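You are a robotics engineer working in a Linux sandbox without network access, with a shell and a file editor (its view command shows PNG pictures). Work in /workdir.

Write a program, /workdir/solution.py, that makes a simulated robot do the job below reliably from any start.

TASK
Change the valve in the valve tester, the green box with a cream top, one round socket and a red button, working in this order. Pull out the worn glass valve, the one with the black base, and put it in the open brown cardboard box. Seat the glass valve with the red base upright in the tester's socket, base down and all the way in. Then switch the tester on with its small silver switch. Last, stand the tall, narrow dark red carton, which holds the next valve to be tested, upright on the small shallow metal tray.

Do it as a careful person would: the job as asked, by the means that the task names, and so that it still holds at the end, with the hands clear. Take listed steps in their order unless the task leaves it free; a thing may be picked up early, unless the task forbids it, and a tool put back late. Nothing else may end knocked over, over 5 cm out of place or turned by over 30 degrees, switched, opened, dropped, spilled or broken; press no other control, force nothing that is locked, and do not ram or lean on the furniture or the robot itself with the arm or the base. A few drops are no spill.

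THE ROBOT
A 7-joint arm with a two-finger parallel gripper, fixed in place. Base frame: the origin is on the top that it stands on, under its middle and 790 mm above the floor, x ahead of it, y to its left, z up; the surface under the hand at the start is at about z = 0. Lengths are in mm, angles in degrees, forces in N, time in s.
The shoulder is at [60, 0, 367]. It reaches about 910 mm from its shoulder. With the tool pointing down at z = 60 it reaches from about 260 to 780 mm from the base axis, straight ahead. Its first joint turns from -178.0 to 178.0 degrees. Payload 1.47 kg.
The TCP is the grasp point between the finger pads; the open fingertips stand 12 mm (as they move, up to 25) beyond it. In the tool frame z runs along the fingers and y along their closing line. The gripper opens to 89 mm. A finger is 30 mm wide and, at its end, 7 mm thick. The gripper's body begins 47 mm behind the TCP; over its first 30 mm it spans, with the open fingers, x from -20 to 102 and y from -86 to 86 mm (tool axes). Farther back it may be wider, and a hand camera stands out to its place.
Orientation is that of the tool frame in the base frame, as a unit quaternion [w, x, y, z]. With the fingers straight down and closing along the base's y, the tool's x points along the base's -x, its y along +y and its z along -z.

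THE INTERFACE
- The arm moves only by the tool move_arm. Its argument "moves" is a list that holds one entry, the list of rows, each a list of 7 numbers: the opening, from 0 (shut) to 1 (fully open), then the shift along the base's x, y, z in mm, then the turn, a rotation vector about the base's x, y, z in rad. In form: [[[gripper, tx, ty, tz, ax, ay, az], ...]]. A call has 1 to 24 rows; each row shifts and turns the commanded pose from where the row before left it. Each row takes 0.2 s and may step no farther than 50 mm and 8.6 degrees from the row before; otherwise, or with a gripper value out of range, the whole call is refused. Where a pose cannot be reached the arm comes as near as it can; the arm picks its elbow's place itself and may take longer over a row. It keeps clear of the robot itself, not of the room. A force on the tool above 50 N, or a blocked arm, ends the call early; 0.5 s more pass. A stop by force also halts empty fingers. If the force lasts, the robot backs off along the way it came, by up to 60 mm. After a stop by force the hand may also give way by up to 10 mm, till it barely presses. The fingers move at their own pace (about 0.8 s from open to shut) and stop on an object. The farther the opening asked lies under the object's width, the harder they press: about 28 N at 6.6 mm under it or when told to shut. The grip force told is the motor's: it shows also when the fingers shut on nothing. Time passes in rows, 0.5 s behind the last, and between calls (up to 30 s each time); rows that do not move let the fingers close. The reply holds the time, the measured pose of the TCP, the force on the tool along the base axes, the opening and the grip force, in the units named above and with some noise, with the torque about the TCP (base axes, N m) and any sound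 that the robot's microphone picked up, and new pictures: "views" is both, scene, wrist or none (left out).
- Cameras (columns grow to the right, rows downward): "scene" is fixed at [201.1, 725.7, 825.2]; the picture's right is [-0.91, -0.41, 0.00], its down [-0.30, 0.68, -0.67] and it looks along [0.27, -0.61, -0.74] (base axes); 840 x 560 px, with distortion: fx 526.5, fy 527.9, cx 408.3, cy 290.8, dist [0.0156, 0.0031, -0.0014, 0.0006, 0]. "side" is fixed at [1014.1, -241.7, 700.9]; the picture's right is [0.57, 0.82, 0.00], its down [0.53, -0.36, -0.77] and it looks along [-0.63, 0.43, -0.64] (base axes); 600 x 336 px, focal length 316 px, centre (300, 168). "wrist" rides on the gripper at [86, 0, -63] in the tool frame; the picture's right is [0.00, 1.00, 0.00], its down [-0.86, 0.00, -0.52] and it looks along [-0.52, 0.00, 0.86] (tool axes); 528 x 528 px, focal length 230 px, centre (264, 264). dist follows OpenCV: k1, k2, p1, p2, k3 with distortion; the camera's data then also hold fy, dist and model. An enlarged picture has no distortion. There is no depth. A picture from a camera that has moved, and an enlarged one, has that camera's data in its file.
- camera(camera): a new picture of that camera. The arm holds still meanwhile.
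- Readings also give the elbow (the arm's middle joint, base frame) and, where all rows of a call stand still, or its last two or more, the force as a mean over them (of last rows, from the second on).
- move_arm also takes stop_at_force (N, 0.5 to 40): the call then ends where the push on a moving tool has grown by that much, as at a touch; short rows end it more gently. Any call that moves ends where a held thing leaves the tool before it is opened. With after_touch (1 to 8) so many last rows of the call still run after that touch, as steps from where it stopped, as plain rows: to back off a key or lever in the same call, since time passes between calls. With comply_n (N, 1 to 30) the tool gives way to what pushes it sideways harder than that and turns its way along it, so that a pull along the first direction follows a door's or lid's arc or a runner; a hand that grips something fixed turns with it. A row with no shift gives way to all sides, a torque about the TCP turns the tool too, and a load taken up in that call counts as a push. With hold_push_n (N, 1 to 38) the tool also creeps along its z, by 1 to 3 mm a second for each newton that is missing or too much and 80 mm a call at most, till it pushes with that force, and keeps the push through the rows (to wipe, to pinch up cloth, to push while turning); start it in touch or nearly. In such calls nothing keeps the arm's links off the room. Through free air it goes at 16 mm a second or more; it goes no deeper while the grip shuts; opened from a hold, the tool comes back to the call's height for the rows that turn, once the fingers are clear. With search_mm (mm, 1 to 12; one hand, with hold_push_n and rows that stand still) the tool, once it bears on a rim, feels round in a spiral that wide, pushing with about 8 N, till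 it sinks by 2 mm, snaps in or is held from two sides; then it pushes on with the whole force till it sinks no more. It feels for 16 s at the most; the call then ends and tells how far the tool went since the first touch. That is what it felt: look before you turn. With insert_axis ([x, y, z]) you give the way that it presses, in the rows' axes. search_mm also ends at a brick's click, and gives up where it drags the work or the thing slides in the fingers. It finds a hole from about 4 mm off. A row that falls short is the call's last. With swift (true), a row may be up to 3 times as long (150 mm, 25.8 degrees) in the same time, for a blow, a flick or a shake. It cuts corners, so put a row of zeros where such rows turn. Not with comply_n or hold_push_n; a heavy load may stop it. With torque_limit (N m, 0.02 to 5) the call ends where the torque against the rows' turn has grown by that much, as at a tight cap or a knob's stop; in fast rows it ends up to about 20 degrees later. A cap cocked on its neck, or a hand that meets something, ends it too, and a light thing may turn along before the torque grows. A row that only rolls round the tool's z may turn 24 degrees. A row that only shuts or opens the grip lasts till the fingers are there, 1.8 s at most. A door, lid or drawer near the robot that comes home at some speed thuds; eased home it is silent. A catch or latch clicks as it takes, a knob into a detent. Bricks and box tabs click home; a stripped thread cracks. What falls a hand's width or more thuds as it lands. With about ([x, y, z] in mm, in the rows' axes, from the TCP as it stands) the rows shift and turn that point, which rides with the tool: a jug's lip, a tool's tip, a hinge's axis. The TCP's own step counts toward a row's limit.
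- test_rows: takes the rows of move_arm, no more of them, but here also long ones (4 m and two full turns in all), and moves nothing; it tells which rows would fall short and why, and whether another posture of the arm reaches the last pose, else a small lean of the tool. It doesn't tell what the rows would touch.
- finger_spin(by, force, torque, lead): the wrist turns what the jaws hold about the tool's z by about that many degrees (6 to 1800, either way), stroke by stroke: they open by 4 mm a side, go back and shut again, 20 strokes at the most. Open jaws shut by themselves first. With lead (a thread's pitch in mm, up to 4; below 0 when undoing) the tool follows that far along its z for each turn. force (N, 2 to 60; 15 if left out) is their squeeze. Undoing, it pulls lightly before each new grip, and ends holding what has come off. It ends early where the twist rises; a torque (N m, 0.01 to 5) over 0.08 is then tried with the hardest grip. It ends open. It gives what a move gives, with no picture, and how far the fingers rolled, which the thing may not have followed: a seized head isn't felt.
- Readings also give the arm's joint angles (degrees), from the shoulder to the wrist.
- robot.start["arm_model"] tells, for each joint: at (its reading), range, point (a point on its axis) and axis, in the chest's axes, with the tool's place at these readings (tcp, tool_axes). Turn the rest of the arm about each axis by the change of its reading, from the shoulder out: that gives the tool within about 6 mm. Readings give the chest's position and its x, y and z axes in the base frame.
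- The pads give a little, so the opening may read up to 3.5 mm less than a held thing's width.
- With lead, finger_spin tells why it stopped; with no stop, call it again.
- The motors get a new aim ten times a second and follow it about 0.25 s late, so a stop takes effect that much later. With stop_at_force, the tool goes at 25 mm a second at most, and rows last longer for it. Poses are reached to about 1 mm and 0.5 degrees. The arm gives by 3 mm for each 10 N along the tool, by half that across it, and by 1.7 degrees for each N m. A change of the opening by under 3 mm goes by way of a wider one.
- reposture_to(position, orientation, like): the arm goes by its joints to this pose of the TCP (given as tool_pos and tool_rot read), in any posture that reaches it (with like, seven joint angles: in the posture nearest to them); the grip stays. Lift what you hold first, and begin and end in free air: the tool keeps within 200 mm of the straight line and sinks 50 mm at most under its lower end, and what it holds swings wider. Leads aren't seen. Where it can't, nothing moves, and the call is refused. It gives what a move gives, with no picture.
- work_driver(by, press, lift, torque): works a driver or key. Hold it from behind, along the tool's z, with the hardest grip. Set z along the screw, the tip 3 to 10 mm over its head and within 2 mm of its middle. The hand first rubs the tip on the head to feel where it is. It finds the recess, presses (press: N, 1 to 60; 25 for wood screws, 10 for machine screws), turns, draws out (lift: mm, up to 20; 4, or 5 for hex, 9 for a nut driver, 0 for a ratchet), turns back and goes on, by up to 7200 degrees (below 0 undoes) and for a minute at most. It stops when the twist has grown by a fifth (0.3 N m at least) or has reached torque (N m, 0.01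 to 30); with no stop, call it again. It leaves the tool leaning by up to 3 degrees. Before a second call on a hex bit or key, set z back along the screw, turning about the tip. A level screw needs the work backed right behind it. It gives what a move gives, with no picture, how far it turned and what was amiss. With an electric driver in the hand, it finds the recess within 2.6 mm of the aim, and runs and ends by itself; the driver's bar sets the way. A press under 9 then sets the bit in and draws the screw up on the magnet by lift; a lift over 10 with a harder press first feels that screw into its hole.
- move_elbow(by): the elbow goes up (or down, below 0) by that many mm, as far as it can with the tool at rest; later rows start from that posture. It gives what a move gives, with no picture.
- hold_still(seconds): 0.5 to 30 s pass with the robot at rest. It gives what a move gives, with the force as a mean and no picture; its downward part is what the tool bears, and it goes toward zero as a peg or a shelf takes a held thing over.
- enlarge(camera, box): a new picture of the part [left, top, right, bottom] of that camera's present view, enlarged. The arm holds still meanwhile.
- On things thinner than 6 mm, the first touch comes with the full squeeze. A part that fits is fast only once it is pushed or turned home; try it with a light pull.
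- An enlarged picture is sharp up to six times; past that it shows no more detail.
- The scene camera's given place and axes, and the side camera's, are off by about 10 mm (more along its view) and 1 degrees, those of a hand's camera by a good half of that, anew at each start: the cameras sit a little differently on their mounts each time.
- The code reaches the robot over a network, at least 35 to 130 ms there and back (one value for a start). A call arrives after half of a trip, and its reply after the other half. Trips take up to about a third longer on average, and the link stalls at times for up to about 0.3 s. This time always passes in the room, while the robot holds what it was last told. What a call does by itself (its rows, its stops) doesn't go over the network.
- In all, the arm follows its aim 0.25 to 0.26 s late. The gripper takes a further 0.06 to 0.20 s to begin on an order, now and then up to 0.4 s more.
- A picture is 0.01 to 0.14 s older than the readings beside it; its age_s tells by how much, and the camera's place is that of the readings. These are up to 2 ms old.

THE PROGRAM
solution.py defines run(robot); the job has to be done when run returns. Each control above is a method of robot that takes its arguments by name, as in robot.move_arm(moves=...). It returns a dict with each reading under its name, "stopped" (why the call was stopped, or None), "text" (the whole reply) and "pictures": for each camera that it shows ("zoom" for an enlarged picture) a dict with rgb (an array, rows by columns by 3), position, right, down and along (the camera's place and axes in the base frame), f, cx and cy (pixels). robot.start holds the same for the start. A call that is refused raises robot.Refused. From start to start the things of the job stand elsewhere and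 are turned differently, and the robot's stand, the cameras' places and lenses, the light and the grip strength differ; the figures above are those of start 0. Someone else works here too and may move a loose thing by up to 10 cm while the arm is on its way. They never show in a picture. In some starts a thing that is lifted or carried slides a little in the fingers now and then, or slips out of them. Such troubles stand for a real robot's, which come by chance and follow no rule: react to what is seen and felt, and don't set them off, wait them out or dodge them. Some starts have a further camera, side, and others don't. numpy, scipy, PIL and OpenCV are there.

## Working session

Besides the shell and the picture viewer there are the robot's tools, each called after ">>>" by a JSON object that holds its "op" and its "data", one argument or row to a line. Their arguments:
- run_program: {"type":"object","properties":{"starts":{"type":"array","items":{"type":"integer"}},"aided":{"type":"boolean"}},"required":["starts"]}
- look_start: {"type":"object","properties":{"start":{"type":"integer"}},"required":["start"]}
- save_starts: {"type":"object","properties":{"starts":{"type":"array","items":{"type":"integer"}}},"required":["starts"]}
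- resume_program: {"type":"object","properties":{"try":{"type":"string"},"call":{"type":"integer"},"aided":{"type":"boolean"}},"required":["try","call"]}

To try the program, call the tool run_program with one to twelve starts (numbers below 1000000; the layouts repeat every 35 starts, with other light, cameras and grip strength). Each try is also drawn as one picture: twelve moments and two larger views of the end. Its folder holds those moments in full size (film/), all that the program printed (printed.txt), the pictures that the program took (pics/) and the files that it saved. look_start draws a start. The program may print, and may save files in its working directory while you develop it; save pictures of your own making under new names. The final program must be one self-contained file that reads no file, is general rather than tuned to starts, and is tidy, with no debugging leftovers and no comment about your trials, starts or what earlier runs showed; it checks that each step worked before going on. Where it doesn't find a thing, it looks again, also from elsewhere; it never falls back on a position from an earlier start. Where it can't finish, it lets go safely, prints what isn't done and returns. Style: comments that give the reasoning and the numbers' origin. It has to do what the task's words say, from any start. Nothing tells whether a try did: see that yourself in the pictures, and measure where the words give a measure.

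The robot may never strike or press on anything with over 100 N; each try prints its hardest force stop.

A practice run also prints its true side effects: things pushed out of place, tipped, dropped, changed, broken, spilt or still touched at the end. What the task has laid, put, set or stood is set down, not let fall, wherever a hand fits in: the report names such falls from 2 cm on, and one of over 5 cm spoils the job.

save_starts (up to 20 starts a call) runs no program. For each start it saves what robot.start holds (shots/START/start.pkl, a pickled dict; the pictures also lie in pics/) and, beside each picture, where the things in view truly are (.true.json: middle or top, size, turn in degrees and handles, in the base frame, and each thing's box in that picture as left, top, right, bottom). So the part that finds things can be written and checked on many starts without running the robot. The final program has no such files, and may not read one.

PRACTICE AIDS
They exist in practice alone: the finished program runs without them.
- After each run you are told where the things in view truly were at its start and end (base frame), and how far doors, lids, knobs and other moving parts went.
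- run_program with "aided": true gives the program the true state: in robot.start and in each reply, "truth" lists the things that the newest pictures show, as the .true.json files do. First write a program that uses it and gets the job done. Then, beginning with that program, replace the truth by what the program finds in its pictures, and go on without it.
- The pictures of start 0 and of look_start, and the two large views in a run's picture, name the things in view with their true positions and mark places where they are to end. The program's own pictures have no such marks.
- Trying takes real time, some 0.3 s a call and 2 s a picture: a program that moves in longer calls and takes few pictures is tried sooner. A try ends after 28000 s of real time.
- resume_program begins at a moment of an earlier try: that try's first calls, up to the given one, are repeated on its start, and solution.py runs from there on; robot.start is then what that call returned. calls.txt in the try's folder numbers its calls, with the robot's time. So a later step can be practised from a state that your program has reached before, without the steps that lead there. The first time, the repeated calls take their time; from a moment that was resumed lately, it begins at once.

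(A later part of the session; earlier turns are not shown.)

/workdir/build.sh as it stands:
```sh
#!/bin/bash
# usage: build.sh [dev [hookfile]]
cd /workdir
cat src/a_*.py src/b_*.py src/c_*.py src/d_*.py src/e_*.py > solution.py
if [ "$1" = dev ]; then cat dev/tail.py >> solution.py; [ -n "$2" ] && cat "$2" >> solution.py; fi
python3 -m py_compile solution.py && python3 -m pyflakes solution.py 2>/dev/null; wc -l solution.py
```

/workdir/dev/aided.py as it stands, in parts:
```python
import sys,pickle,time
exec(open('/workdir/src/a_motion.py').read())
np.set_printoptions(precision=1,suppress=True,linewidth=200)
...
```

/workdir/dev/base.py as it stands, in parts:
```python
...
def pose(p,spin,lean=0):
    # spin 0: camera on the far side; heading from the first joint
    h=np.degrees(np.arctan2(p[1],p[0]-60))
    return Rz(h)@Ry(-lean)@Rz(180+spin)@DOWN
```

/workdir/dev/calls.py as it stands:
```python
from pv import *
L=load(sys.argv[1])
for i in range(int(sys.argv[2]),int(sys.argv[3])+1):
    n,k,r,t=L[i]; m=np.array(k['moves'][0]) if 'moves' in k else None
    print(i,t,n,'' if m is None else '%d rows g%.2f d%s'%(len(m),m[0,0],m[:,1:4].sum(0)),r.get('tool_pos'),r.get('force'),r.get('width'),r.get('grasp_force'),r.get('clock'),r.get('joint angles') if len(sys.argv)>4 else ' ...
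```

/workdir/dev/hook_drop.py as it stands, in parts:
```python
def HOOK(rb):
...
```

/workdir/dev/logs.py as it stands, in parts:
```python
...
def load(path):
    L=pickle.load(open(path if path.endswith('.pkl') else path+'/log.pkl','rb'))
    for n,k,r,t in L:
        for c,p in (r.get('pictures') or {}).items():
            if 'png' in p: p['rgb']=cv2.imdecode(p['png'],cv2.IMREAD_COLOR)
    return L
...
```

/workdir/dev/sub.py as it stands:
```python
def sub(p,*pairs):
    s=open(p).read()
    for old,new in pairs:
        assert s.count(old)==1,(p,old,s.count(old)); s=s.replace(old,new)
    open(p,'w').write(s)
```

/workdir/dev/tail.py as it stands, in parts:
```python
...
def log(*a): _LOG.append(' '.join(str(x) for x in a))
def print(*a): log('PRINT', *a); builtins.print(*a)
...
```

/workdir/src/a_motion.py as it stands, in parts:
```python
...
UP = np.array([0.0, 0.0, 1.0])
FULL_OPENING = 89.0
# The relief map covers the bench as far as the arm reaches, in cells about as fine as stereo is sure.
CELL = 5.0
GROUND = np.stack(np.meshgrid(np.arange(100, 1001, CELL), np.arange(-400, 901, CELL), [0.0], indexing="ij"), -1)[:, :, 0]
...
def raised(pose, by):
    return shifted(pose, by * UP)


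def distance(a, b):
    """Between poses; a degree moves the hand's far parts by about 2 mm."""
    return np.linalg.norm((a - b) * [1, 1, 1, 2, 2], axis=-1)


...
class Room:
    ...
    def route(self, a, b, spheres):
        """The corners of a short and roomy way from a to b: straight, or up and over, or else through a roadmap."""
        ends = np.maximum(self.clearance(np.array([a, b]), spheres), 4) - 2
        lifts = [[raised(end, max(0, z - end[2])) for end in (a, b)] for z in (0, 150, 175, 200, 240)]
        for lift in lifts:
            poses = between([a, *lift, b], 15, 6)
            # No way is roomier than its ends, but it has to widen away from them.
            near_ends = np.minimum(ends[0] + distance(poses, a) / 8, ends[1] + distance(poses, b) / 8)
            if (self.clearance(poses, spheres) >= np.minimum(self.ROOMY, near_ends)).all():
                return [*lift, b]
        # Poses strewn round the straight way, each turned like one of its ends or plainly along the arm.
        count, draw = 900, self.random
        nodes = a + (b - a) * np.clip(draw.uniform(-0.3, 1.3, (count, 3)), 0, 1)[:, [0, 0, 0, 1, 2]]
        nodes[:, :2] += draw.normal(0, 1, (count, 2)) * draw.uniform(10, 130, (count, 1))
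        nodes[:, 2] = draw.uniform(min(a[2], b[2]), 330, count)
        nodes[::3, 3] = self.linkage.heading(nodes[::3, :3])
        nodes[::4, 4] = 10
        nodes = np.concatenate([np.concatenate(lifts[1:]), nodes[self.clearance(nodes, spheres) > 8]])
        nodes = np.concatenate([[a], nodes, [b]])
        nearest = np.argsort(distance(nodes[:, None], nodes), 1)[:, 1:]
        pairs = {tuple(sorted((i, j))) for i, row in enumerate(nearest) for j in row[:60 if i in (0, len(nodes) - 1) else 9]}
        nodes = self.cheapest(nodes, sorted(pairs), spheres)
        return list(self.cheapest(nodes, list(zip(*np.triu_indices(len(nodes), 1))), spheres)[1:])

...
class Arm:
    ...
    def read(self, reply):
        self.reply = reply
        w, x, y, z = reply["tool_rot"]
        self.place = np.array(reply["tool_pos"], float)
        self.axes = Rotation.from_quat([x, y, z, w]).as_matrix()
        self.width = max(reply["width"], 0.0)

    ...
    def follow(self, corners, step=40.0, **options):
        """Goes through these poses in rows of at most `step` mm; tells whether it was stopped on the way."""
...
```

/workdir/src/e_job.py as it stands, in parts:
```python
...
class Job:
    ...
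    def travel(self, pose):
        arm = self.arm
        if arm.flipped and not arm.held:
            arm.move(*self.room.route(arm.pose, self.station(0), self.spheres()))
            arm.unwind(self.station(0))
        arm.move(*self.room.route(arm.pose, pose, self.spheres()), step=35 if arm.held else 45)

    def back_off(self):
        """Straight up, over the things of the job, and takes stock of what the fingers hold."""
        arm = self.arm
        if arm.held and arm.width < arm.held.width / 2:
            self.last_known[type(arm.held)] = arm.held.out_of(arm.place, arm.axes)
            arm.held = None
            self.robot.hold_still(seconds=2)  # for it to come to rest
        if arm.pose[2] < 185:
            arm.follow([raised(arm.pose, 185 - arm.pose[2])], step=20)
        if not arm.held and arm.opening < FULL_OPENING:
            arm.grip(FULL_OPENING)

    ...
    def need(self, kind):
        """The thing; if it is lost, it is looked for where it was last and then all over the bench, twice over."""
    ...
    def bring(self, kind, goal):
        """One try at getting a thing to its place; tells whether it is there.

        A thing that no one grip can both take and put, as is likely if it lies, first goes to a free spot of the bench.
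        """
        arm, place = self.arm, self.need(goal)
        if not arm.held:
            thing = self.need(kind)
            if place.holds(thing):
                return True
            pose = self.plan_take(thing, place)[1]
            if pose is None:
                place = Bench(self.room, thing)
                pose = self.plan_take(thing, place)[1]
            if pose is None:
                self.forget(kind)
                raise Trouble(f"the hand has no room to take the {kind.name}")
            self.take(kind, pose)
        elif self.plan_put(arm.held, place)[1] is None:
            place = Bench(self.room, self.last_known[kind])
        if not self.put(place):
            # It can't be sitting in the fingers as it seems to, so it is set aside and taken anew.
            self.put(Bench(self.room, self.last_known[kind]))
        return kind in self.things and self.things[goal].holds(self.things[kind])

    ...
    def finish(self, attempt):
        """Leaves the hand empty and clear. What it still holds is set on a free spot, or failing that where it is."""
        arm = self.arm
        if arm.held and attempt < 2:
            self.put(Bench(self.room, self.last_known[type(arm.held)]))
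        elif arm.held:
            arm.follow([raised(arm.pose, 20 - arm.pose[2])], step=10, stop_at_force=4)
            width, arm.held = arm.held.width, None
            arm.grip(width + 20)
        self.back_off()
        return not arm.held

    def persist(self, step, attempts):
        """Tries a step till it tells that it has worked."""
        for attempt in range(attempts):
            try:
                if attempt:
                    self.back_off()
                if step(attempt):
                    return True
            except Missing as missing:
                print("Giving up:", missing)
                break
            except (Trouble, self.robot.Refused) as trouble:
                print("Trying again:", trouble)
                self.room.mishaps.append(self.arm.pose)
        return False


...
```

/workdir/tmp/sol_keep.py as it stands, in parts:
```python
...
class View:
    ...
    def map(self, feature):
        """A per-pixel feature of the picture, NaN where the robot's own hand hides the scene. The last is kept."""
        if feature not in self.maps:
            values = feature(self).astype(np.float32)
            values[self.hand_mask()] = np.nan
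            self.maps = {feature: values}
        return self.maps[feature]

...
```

View /workdir/runs/023_start178/film.png

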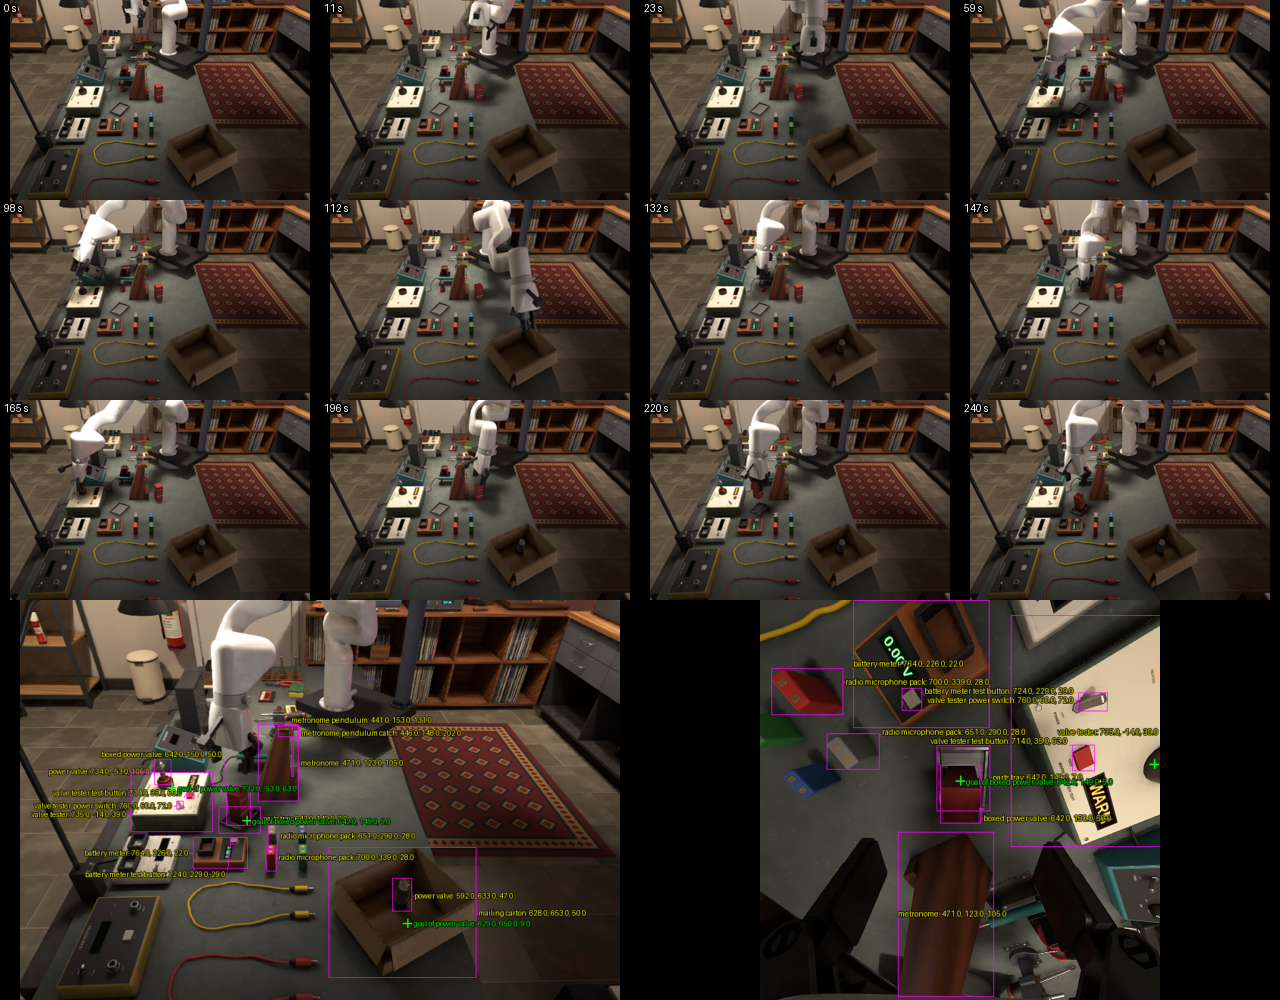

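```bash
cd /workdir; python3 - <<'E'
import glob,pickle,numpy as np
n=0
for d in sorted(glob.glob('runs/0*')):
    try: L=pickle.load(open(d+'/log.pkl','rb'))
    except Exception: continue
    if 'truth' not in L[0][2]: continue
    n+=1; last={}; out=[]
    for i,(nm,k,r,t) in enumerate(L):
        if not r.get('pictures'): continue
        tcp=np.array(r['tool_pos'])
        for x in r.get('truth',[]):
            if x['name'] in('mailing carton','parts tray','boxed power valve','metronome','valve tester') and 'centre' in x:
                c=np.array(x['centre']); nme=x['name']
                if nme in last and np.linalg.norm(c-last[nme][0])>8 and not(nme=='boxed power valve' and (last[nme][2]<130 or last[nme][3])): out.append((nme,last[nme][1],i,t,(c-last[nme][0]).tolist()))
                last[nme]=(c,i,np.linalg.norm(c-tcp),(nme in last and last[nme][3]) or np.linalg.norm(c-tcp)<130)
    if out: print(d,out[:3])
print(n)
E
```

```text
Traceback (most recent call last):
  File "<stdin>", line 6, in <module>
IndexError: tuple index out of range
```

```bash
cd /workdir; python3 - <<'E'
import glob,pickle,numpy as np
n=0
for d in sorted(glob.glob('runs/0*')):
    try: L=pickle.load(open(d+'/log.pkl','rb')); L[0][3]
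    except Exception: continue
    if 'truth' not in L[0][2]: continue
    n+=1; last={}; out=[]
    for i,(nm,k,r,t) in enumerate(L):
        if not r.get('pictures') or 'tool_pos' not in r: continue
        tcp=np.array(r['tool_pos'])
        for x in r.get('truth',[]):
            if x['name'] in('mailing carton','parts tray','boxed power valve','metronome','valve tester') and 'centre' in x:
                c=np.array(x['centre']); nme=x['name']
                if nme in last and np.linalg.norm(c-last[nme][0])>8 and not(nme=='boxed power valve' and (last[nme][2]<130 or last[nme][3])): out.append((nme,last[nme][1],i,t,(c-last[nme][0]).tolist()))
                last[nme]=(c,i,np.linalg.norm(c-tcp),(nme in last and last[nme][3]) or np.linalg.norm(c-tcp)<130)
    if out: print(d,out[:3])
print(n)
E
```

```text
runs/006_start3 [('mailing carton', 32, 35, 'over_box', [-21.0, 11.0, 0.0])]
81
```

```bash
cd /workdir; python3 - <<'E'
import glob,pickle,numpy as np
n=0
for d in sorted(glob.glob('runs/0*')):
    try: L=pickle.load(open(d+'/log.pkl','rb')); L[0][3]
    except Exception: continue
    if 'truth' not in L[0][2]: continue
    red=[np.array(x['centre']) for x in L[0][2]['truth'] if x['name']=='power valve' and x['centre'][2]<60]
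    if not red: print(d,'no red'); continue
    red=red[0]; n+=1; ok=False
    for i,(nm,k,r,t) in enumerate(L[1:]):
        if 'tool_pos' in r and 20<r['width']<32 and np.linalg.norm((np.array(r['tool_pos'])-red)[:2])<15: ok=True;break
    if not ok: print(d,'never gripped at start place',len(L))
print(n)
E
python3 dev/calls.py runs/006_start3 30 36 2>/dev/null
```

```text
runs/006_start3 never gripped at start place 36
runs/012_start52 never gripped at start place 73
runs/013_start1 never gripped at start place 91
runs/013_start17 never gripped at start place 55
runs/013_start5 never gripped at start place 144
runs/014_start73 never gripped at start place 443
runs/015_start5 never gripped at start place 207
81
30 lifted_worn move_arm 2 rows g0.00 d[0. 0. 0.] [732.3, -52.1, 160.7] [0.3, -0.5, 0.2] 27.9 28.0 43.0  
31 to_box move_arm 21 rows g0.00 d[-188.4  689.7   26. ] [542.4, 638.0, 187.1] [-0.4, -0.4, -0.6] 27.9 27.9 47.8  
32 over_box move_arm 2 rows g0.00 d[0. 0. 0.] [541.9, 637.4, 186.0] [0.4, -0.3, -0.3] 27.9 28.0 48.8  
33 over_box move_arm 6 rows g0.00 d[   0.    0. -115.] [550.0, 644.7, 115.5] [-0.1, -2.2, 3.2] 27.9 28.3 51.0  stopped in row 6: the arm was blocked (h
34 over_box hold_still  [550.0, 645.0, 115.5] [-0.1, -0.7, 4.2] 27.9 27.8 53.1  
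35 over_box move_arm 2 rows g1.00 d[0. 0. 0.] [548.7, 645.1, 113.0] [0.6, 0.5, -0.9] 88.6 0.1 54.7  
```

```bash
cd /workdir; python3 - <<'E'
import glob,pickle,numpy as np,collections
for d in sorted(glob.glob('runs/01*')+glob.glob('runs/020*')):
    try: L=pickle.load(open(d+'/log.pkl','rb')); L[0][3]
    except Exception: continue
    if 'truth' not in L[0][2]: continue
    seen=collections.defaultdict(list); most=collections.Counter()
    for i,(nm,k,r,t) in enumerate(L):
        cnt=collections.Counter()
        for x in r.get('truth',[]):
            if 'centre' not in x or 'valve' in x['name']: continue
            c=np.array(x['centre']); cnt[x['name']]+=1
            if not any(np.linalg.norm(c-o[0])<10 for o in seen[x['name']]): seen[x['name']].append((c,i))
        most|=cnt
    out=[(n,[(c.tolist(),i) for c,i in v]) for n,v in seen.items() if len(v)>max(most[n],4 if 'pack' in n else 0)]
    if out: print(d,str(out)[:300])
E
grep -l "slipped" runs/0*/trace.txt | while read f; do echo $f $(grep -c HOOK $f) $(grep -c slipped $f); done | awk '$2<$3 || $2==0'
```

```text
runs/011_start7 [('radio microphone pack', [([597.0, 343.0, 28.0], 9), ([650.0, 290.0, 28.0], 9), ([647.0, 393.0, 28.0], 15), ([700.0, 340.0, 28.0], 17), ([605.0, 351.0, 28.0], 70)])]
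runs/012_start51/trace.txt 0 1
runs/015_start11/trace.txt 1 3
runs/016_start46/trace.txt 1 2
```

```bash
cd /workdir; for r in 012_start51 015_start11 016_start46; do echo == $r; grep -n -B3 -A1 "slipped" runs/$r/trace.txt | grep -v " fit " | cut -c1-220 | head -24; done; grep -c . /dev/null; grep "SOUND\|thud" -l runs/0*/trace.txt | head -3
```

```text
== 012_start51
51-[101-112 t222 c0.2] take(Carton, [532.5 136.7  67.   38.7   0. ]) -> None 
52-    STOP 113 stopped in row 2: the held thing left the tool; the commanded pose is now the measured one [536.4, 133.1, 140.8] [0.5, -2.2, 1.1] 0.2
53-[113-113 t223 c0.1] put(Tray[627.  102.8   0. ] y123 t0) -> ! 
54:PRINT Trying again: the dark red carton slipped out of the fingers
55-[114-116 t228 c0.0] back_off() -> None 
== 015_start11
51-[106-106 t213 c0.1] confirm(Carton) -> [-0.1  0.2  0. ] 
52-[98-113 t221 c0.2] take(Carton, [558.8  74.9  67.  -60.2   0. ]) -> None 
53:PRINT Trying again: the dark red carton slipped out of the fingers
54-[117-119 t231 c0.0] back_off() -> None 
--
161-[319-319 t598 c0.1] confirm(Carton) -> [-4.4 -2.   0. ] 
162-    STOP 329 stopped in row 6: the held thing left the tool; the commanded pose is now the measured one [559.4, 192.5, 107.8] [0.3, -0.7, 0.2] 0.1
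163-[318-329 t613 c0.2] take(Carton, [563.8 194.3  39.   21.1   0. ]) -> ! 
164:PRINT Trying again: the dark red carton slipped out of the fingers
165-[330-330 t615 c0.2] put(Bench[580.4 200.4   0. ] y0 t0) -> ! 
166:PRINT Trying again: the dark red carton slipped out of the fingers
167-[331-333 t621 c0.0] back_off() -> None 
== 016_start46
47-[99-99 t200 c0.1] confirm(Carton) -> [-0.3  0.1  0. ] 
48-[91-106 t208 c0.2] take(Carton, [558.4  74.9  67.  -60.9   0. ]) -> None 
49:PRINT Trying again: the dark red carton slipped out of the fingers
50-[110-112 t218 c0.0] back_off() -> None 
--
67-[139-149 t307 c3.5] take(Carton, [600.4 116.5  40.  -92.1  60. ]) -> None 
68-    STOP 150 stopped in row 1: the held thing left the tool; the commanded pose is now the measured one [600.3, 113.4, 110.6] [-0.9, -0.2, -0.1] 0.2
69-[150-150 t312 c3.8] put(Tray[665.8 130.2   0. ] y127 t0) -> ! 
70:PRINT Trying again: the dark red carton slipped out of the fingers
71-[151-153 t318 c0.0] back_off() -> None 
0
runs/023_start178/trace.txt
runs/023_start181/trace.txt
runs/023_start182/trace.txt
```

```bash
cd /workdir/dev; python3 - <<'E'
from sub import sub
sub('/workdir/src/a_motion.py',
('''FULL_OPENING = 89.0
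''','''FULL_OPENING = 89.0
OVERHEAD = 185.0  # with the TCP this high, a held thing (up to 77 mm under it) passes over any loose one (100 mm)
'''),
('''        """The corners of a short and roomy way from a to b: straight, or up and over, or else through a roadmap."""
''','''        """The corners of a roomy way from a to b: up and over, or straight, or else through a roadmap."""
'''),
('''        lifts = [[raised(end, max(0, z - end[2])) for end in (a, b)] for z in (0, 150, 175, 200, 240)]
        for lift in lifts:
''','''        lifts = [[raised(end, max(0, z - end[2])) for end in (a, b)] for z in (OVERHEAD, 210, 240, 150)]
        # Loose things may have been moved since they were seen, so any but a very short way rather passes over them.
        for lift in [[]] + lifts if np.linalg.norm((b - a)[:2]) < 30 else lifts + [[]]:
'''),
('np.concatenate(lifts[1:])','np.concatenate(lifts)'))
sub('/workdir/src/e_job.py',
('''        if arm.pose[2] < 185:
            arm.follow([raised(arm.pose, 185 - arm.pose[2])], step=20)
''','''        if arm.pose[2] < OVERHEAD:
            arm.follow([raised(arm.pose, OVERHEAD - arm.pose[2])], step=20)
'''),
('''        arm, place = self.arm, self.need(goal)
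        if not arm.held:
''','''        self.need(Tester)  # every way has to keep clear of it
        arm, place = self.arm, self.need(goal)
        if not arm.held:
'''),
('''        self.back_off()
        return not arm.held
''','''        self.back_off()
        if Tester in self.things and not arm.held:
            self.travel(min(map(self.station, range(len(self.SWEEP))), key=lambda pose: distance(pose, arm.pose)))
        return not arm.held
'''),
('''            except (Trouble, self.robot.Refused) as trouble:
''','''            except Exception as trouble:  # a refused call or a fit that breaks down is met like any other trouble
'''))
E
cat hook_move.py hook_drop.py hook_both.py
```

```text
def HOOK(rb):
    rng=np.random.default_rng(int(np.asarray(rb.start['pictures']['wrist']['rgb']).sum())); sv=Job.survey
    def foot_gap(job,thing):
        P=thing.at(rectangle((0,0),thing.size[:2],12,6,0)[0]); room=job.room
        d=ndimage.distance_transform_edt(room.heights<15)*CELL; g=ndimage.map_coordinates(d,((P-GROUND[0,0])/CELL).T[:2],order=1).min()+5
        for k,t in job.things.items():
            if k is type(thing) or k in (Lamp,WornValve): continue
            l=np.abs(t.local(P)[:,:2])-np.array(t.size[:2])/2; g=min(g,(np.linalg.norm(np.maximum(l,0),axis=1)+np.minimum(l.max(1),0)).min())
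            if thing.covers(t.foot,0): g=-1
        return g
    def survey(self,attempt):
        r=sv(self,attempt)
        for k in (Box,Tray,Carton,RedValve):
            if rng.random()<0.7 and k in self.things:
                t=self.things[k]; far=rng.choice([12,25,50,75,100])
                for i in range(200):
                    n=k(t.foot+far*(1-i/250)*compass(rng.uniform(0,360)),turn_z(t.yaw+rng.uniform(-20,20)*(rng.random()<.5)))
                    if foot_gap(self,n)>10: self.things[k]=n; log('HOOK moved',k.__name__,n.foot-t.foot,round(n.yaw-t.yaw)); break
        return r
    Job.survey=survey
def HOOK(rb):
    import zlib
    rng=np.random.default_rng(zlib.crc32(np.asarray(rb.start['pictures']['wrist']['rgb']).tobytes())+SALT)
    which=(KINDS[rng.integers(len(KINDS))],rng.choice([0,0,rng.uniform(0,1)]),rng.choice([-1,1])*rng.uniform(10,28))
    log('HOOK',which); put=Job.put; done=[]
    def put2(self,place):
        arm=self.arm
        if type(arm.held) is which[0] and not done:
            done.append(1); pose=raised(self.plan_put(arm.held,place)[1],place.hover)
            P=between([arm.pose]+self.room.route(arm.pose,pose,self.spheres()),30,7); P=list(P[:int(which[1]*len(P))])
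            p=(P[-1] if P else arm.pose).copy(); p[4]+=which[2]
            if self.room.clearance(p[None],self.spheres())[0]<5: p[4]-=2*which[2]
            if self.room.clearance(p[None],self.spheres())[0]<5: p[4]+=which[2]
            arm.follow(P+[p]); arm.opening=60; h=arm.held; arm.held=None; arm.send([[0]*6]); arm.held=h; arm.grip(0)
        return put(self,place)
    Job.put=put2
SALT=1; KINDS=[Carton]
def HOOK(rb):
    so=[t for t in rb.start['truth'] if t['name']=='mailing carton']
    key=int(so[0]['centre'][0]) if so else 0
    plan={430:(WornValve,.55,20),456:(WornValve,.08,20),452:(RedValve,.0,25),390:(RedValve,.5,20),397:(Carton,.0,28),425:(Carton,.3,25),406:(Carton,.0,-28),382:(RedValve,.0,-22)}
    which=plan.get(key); log('HOOK',key,which); put=Job.put; done=[]
    def put2(self,place):
        arm=self.arm
        if which and type(arm.held) is which[0] and not done:
            done.append(1); pose=raised(self.plan_put(arm.held,place)[1],place.hover)
            P=between([arm.pose]+self.room.route(arm.pose,pose,self.spheres()),30,7); P=list(P[:int(which[1]*len(P))])
            p=(P[-1] if P else arm.pose).copy(); p[4]+=which[2]
            arm.follow(P+[p]); arm.opening=60; h=arm.held; arm.held=None; arm.send([[0]*6]); arm.held=h; arm.grip(0)
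        return put(self,place)
    Job.put=put2
    sv=Job.survey
    def survey(self,attempt):
        r=sv(self,attempt)
        if key in (627,599,600,601,602,603):
            t=self.things[Box]; self.things[Box]=Box(t.foot+[-40,-30,0],t.axes); log('HOOK moved box')
        return r
    Job.survey=survey
```

```bash
cd /workdir; python3 - <<'E'
a=open('dev/hook_move.py').read().replace('def HOOK','def HOOK1').replace('rng.random()<0.7','rng.random()<0.45')
b=open('dev/hook_drop.py').read().replace('def HOOK','def HOOK2').replace('SALT=1; KINDS=[Carton]','SALT=2; KINDS=[Carton,RedValve,WornValve]')
open('dev/hook_mix.py','w').write(a+b+'def HOOK(rb): HOOK1(rb); HOOK2(rb)\n')
E
./build.sh dev dev/hook_mix.py
```

```text
1730 solution.py
```

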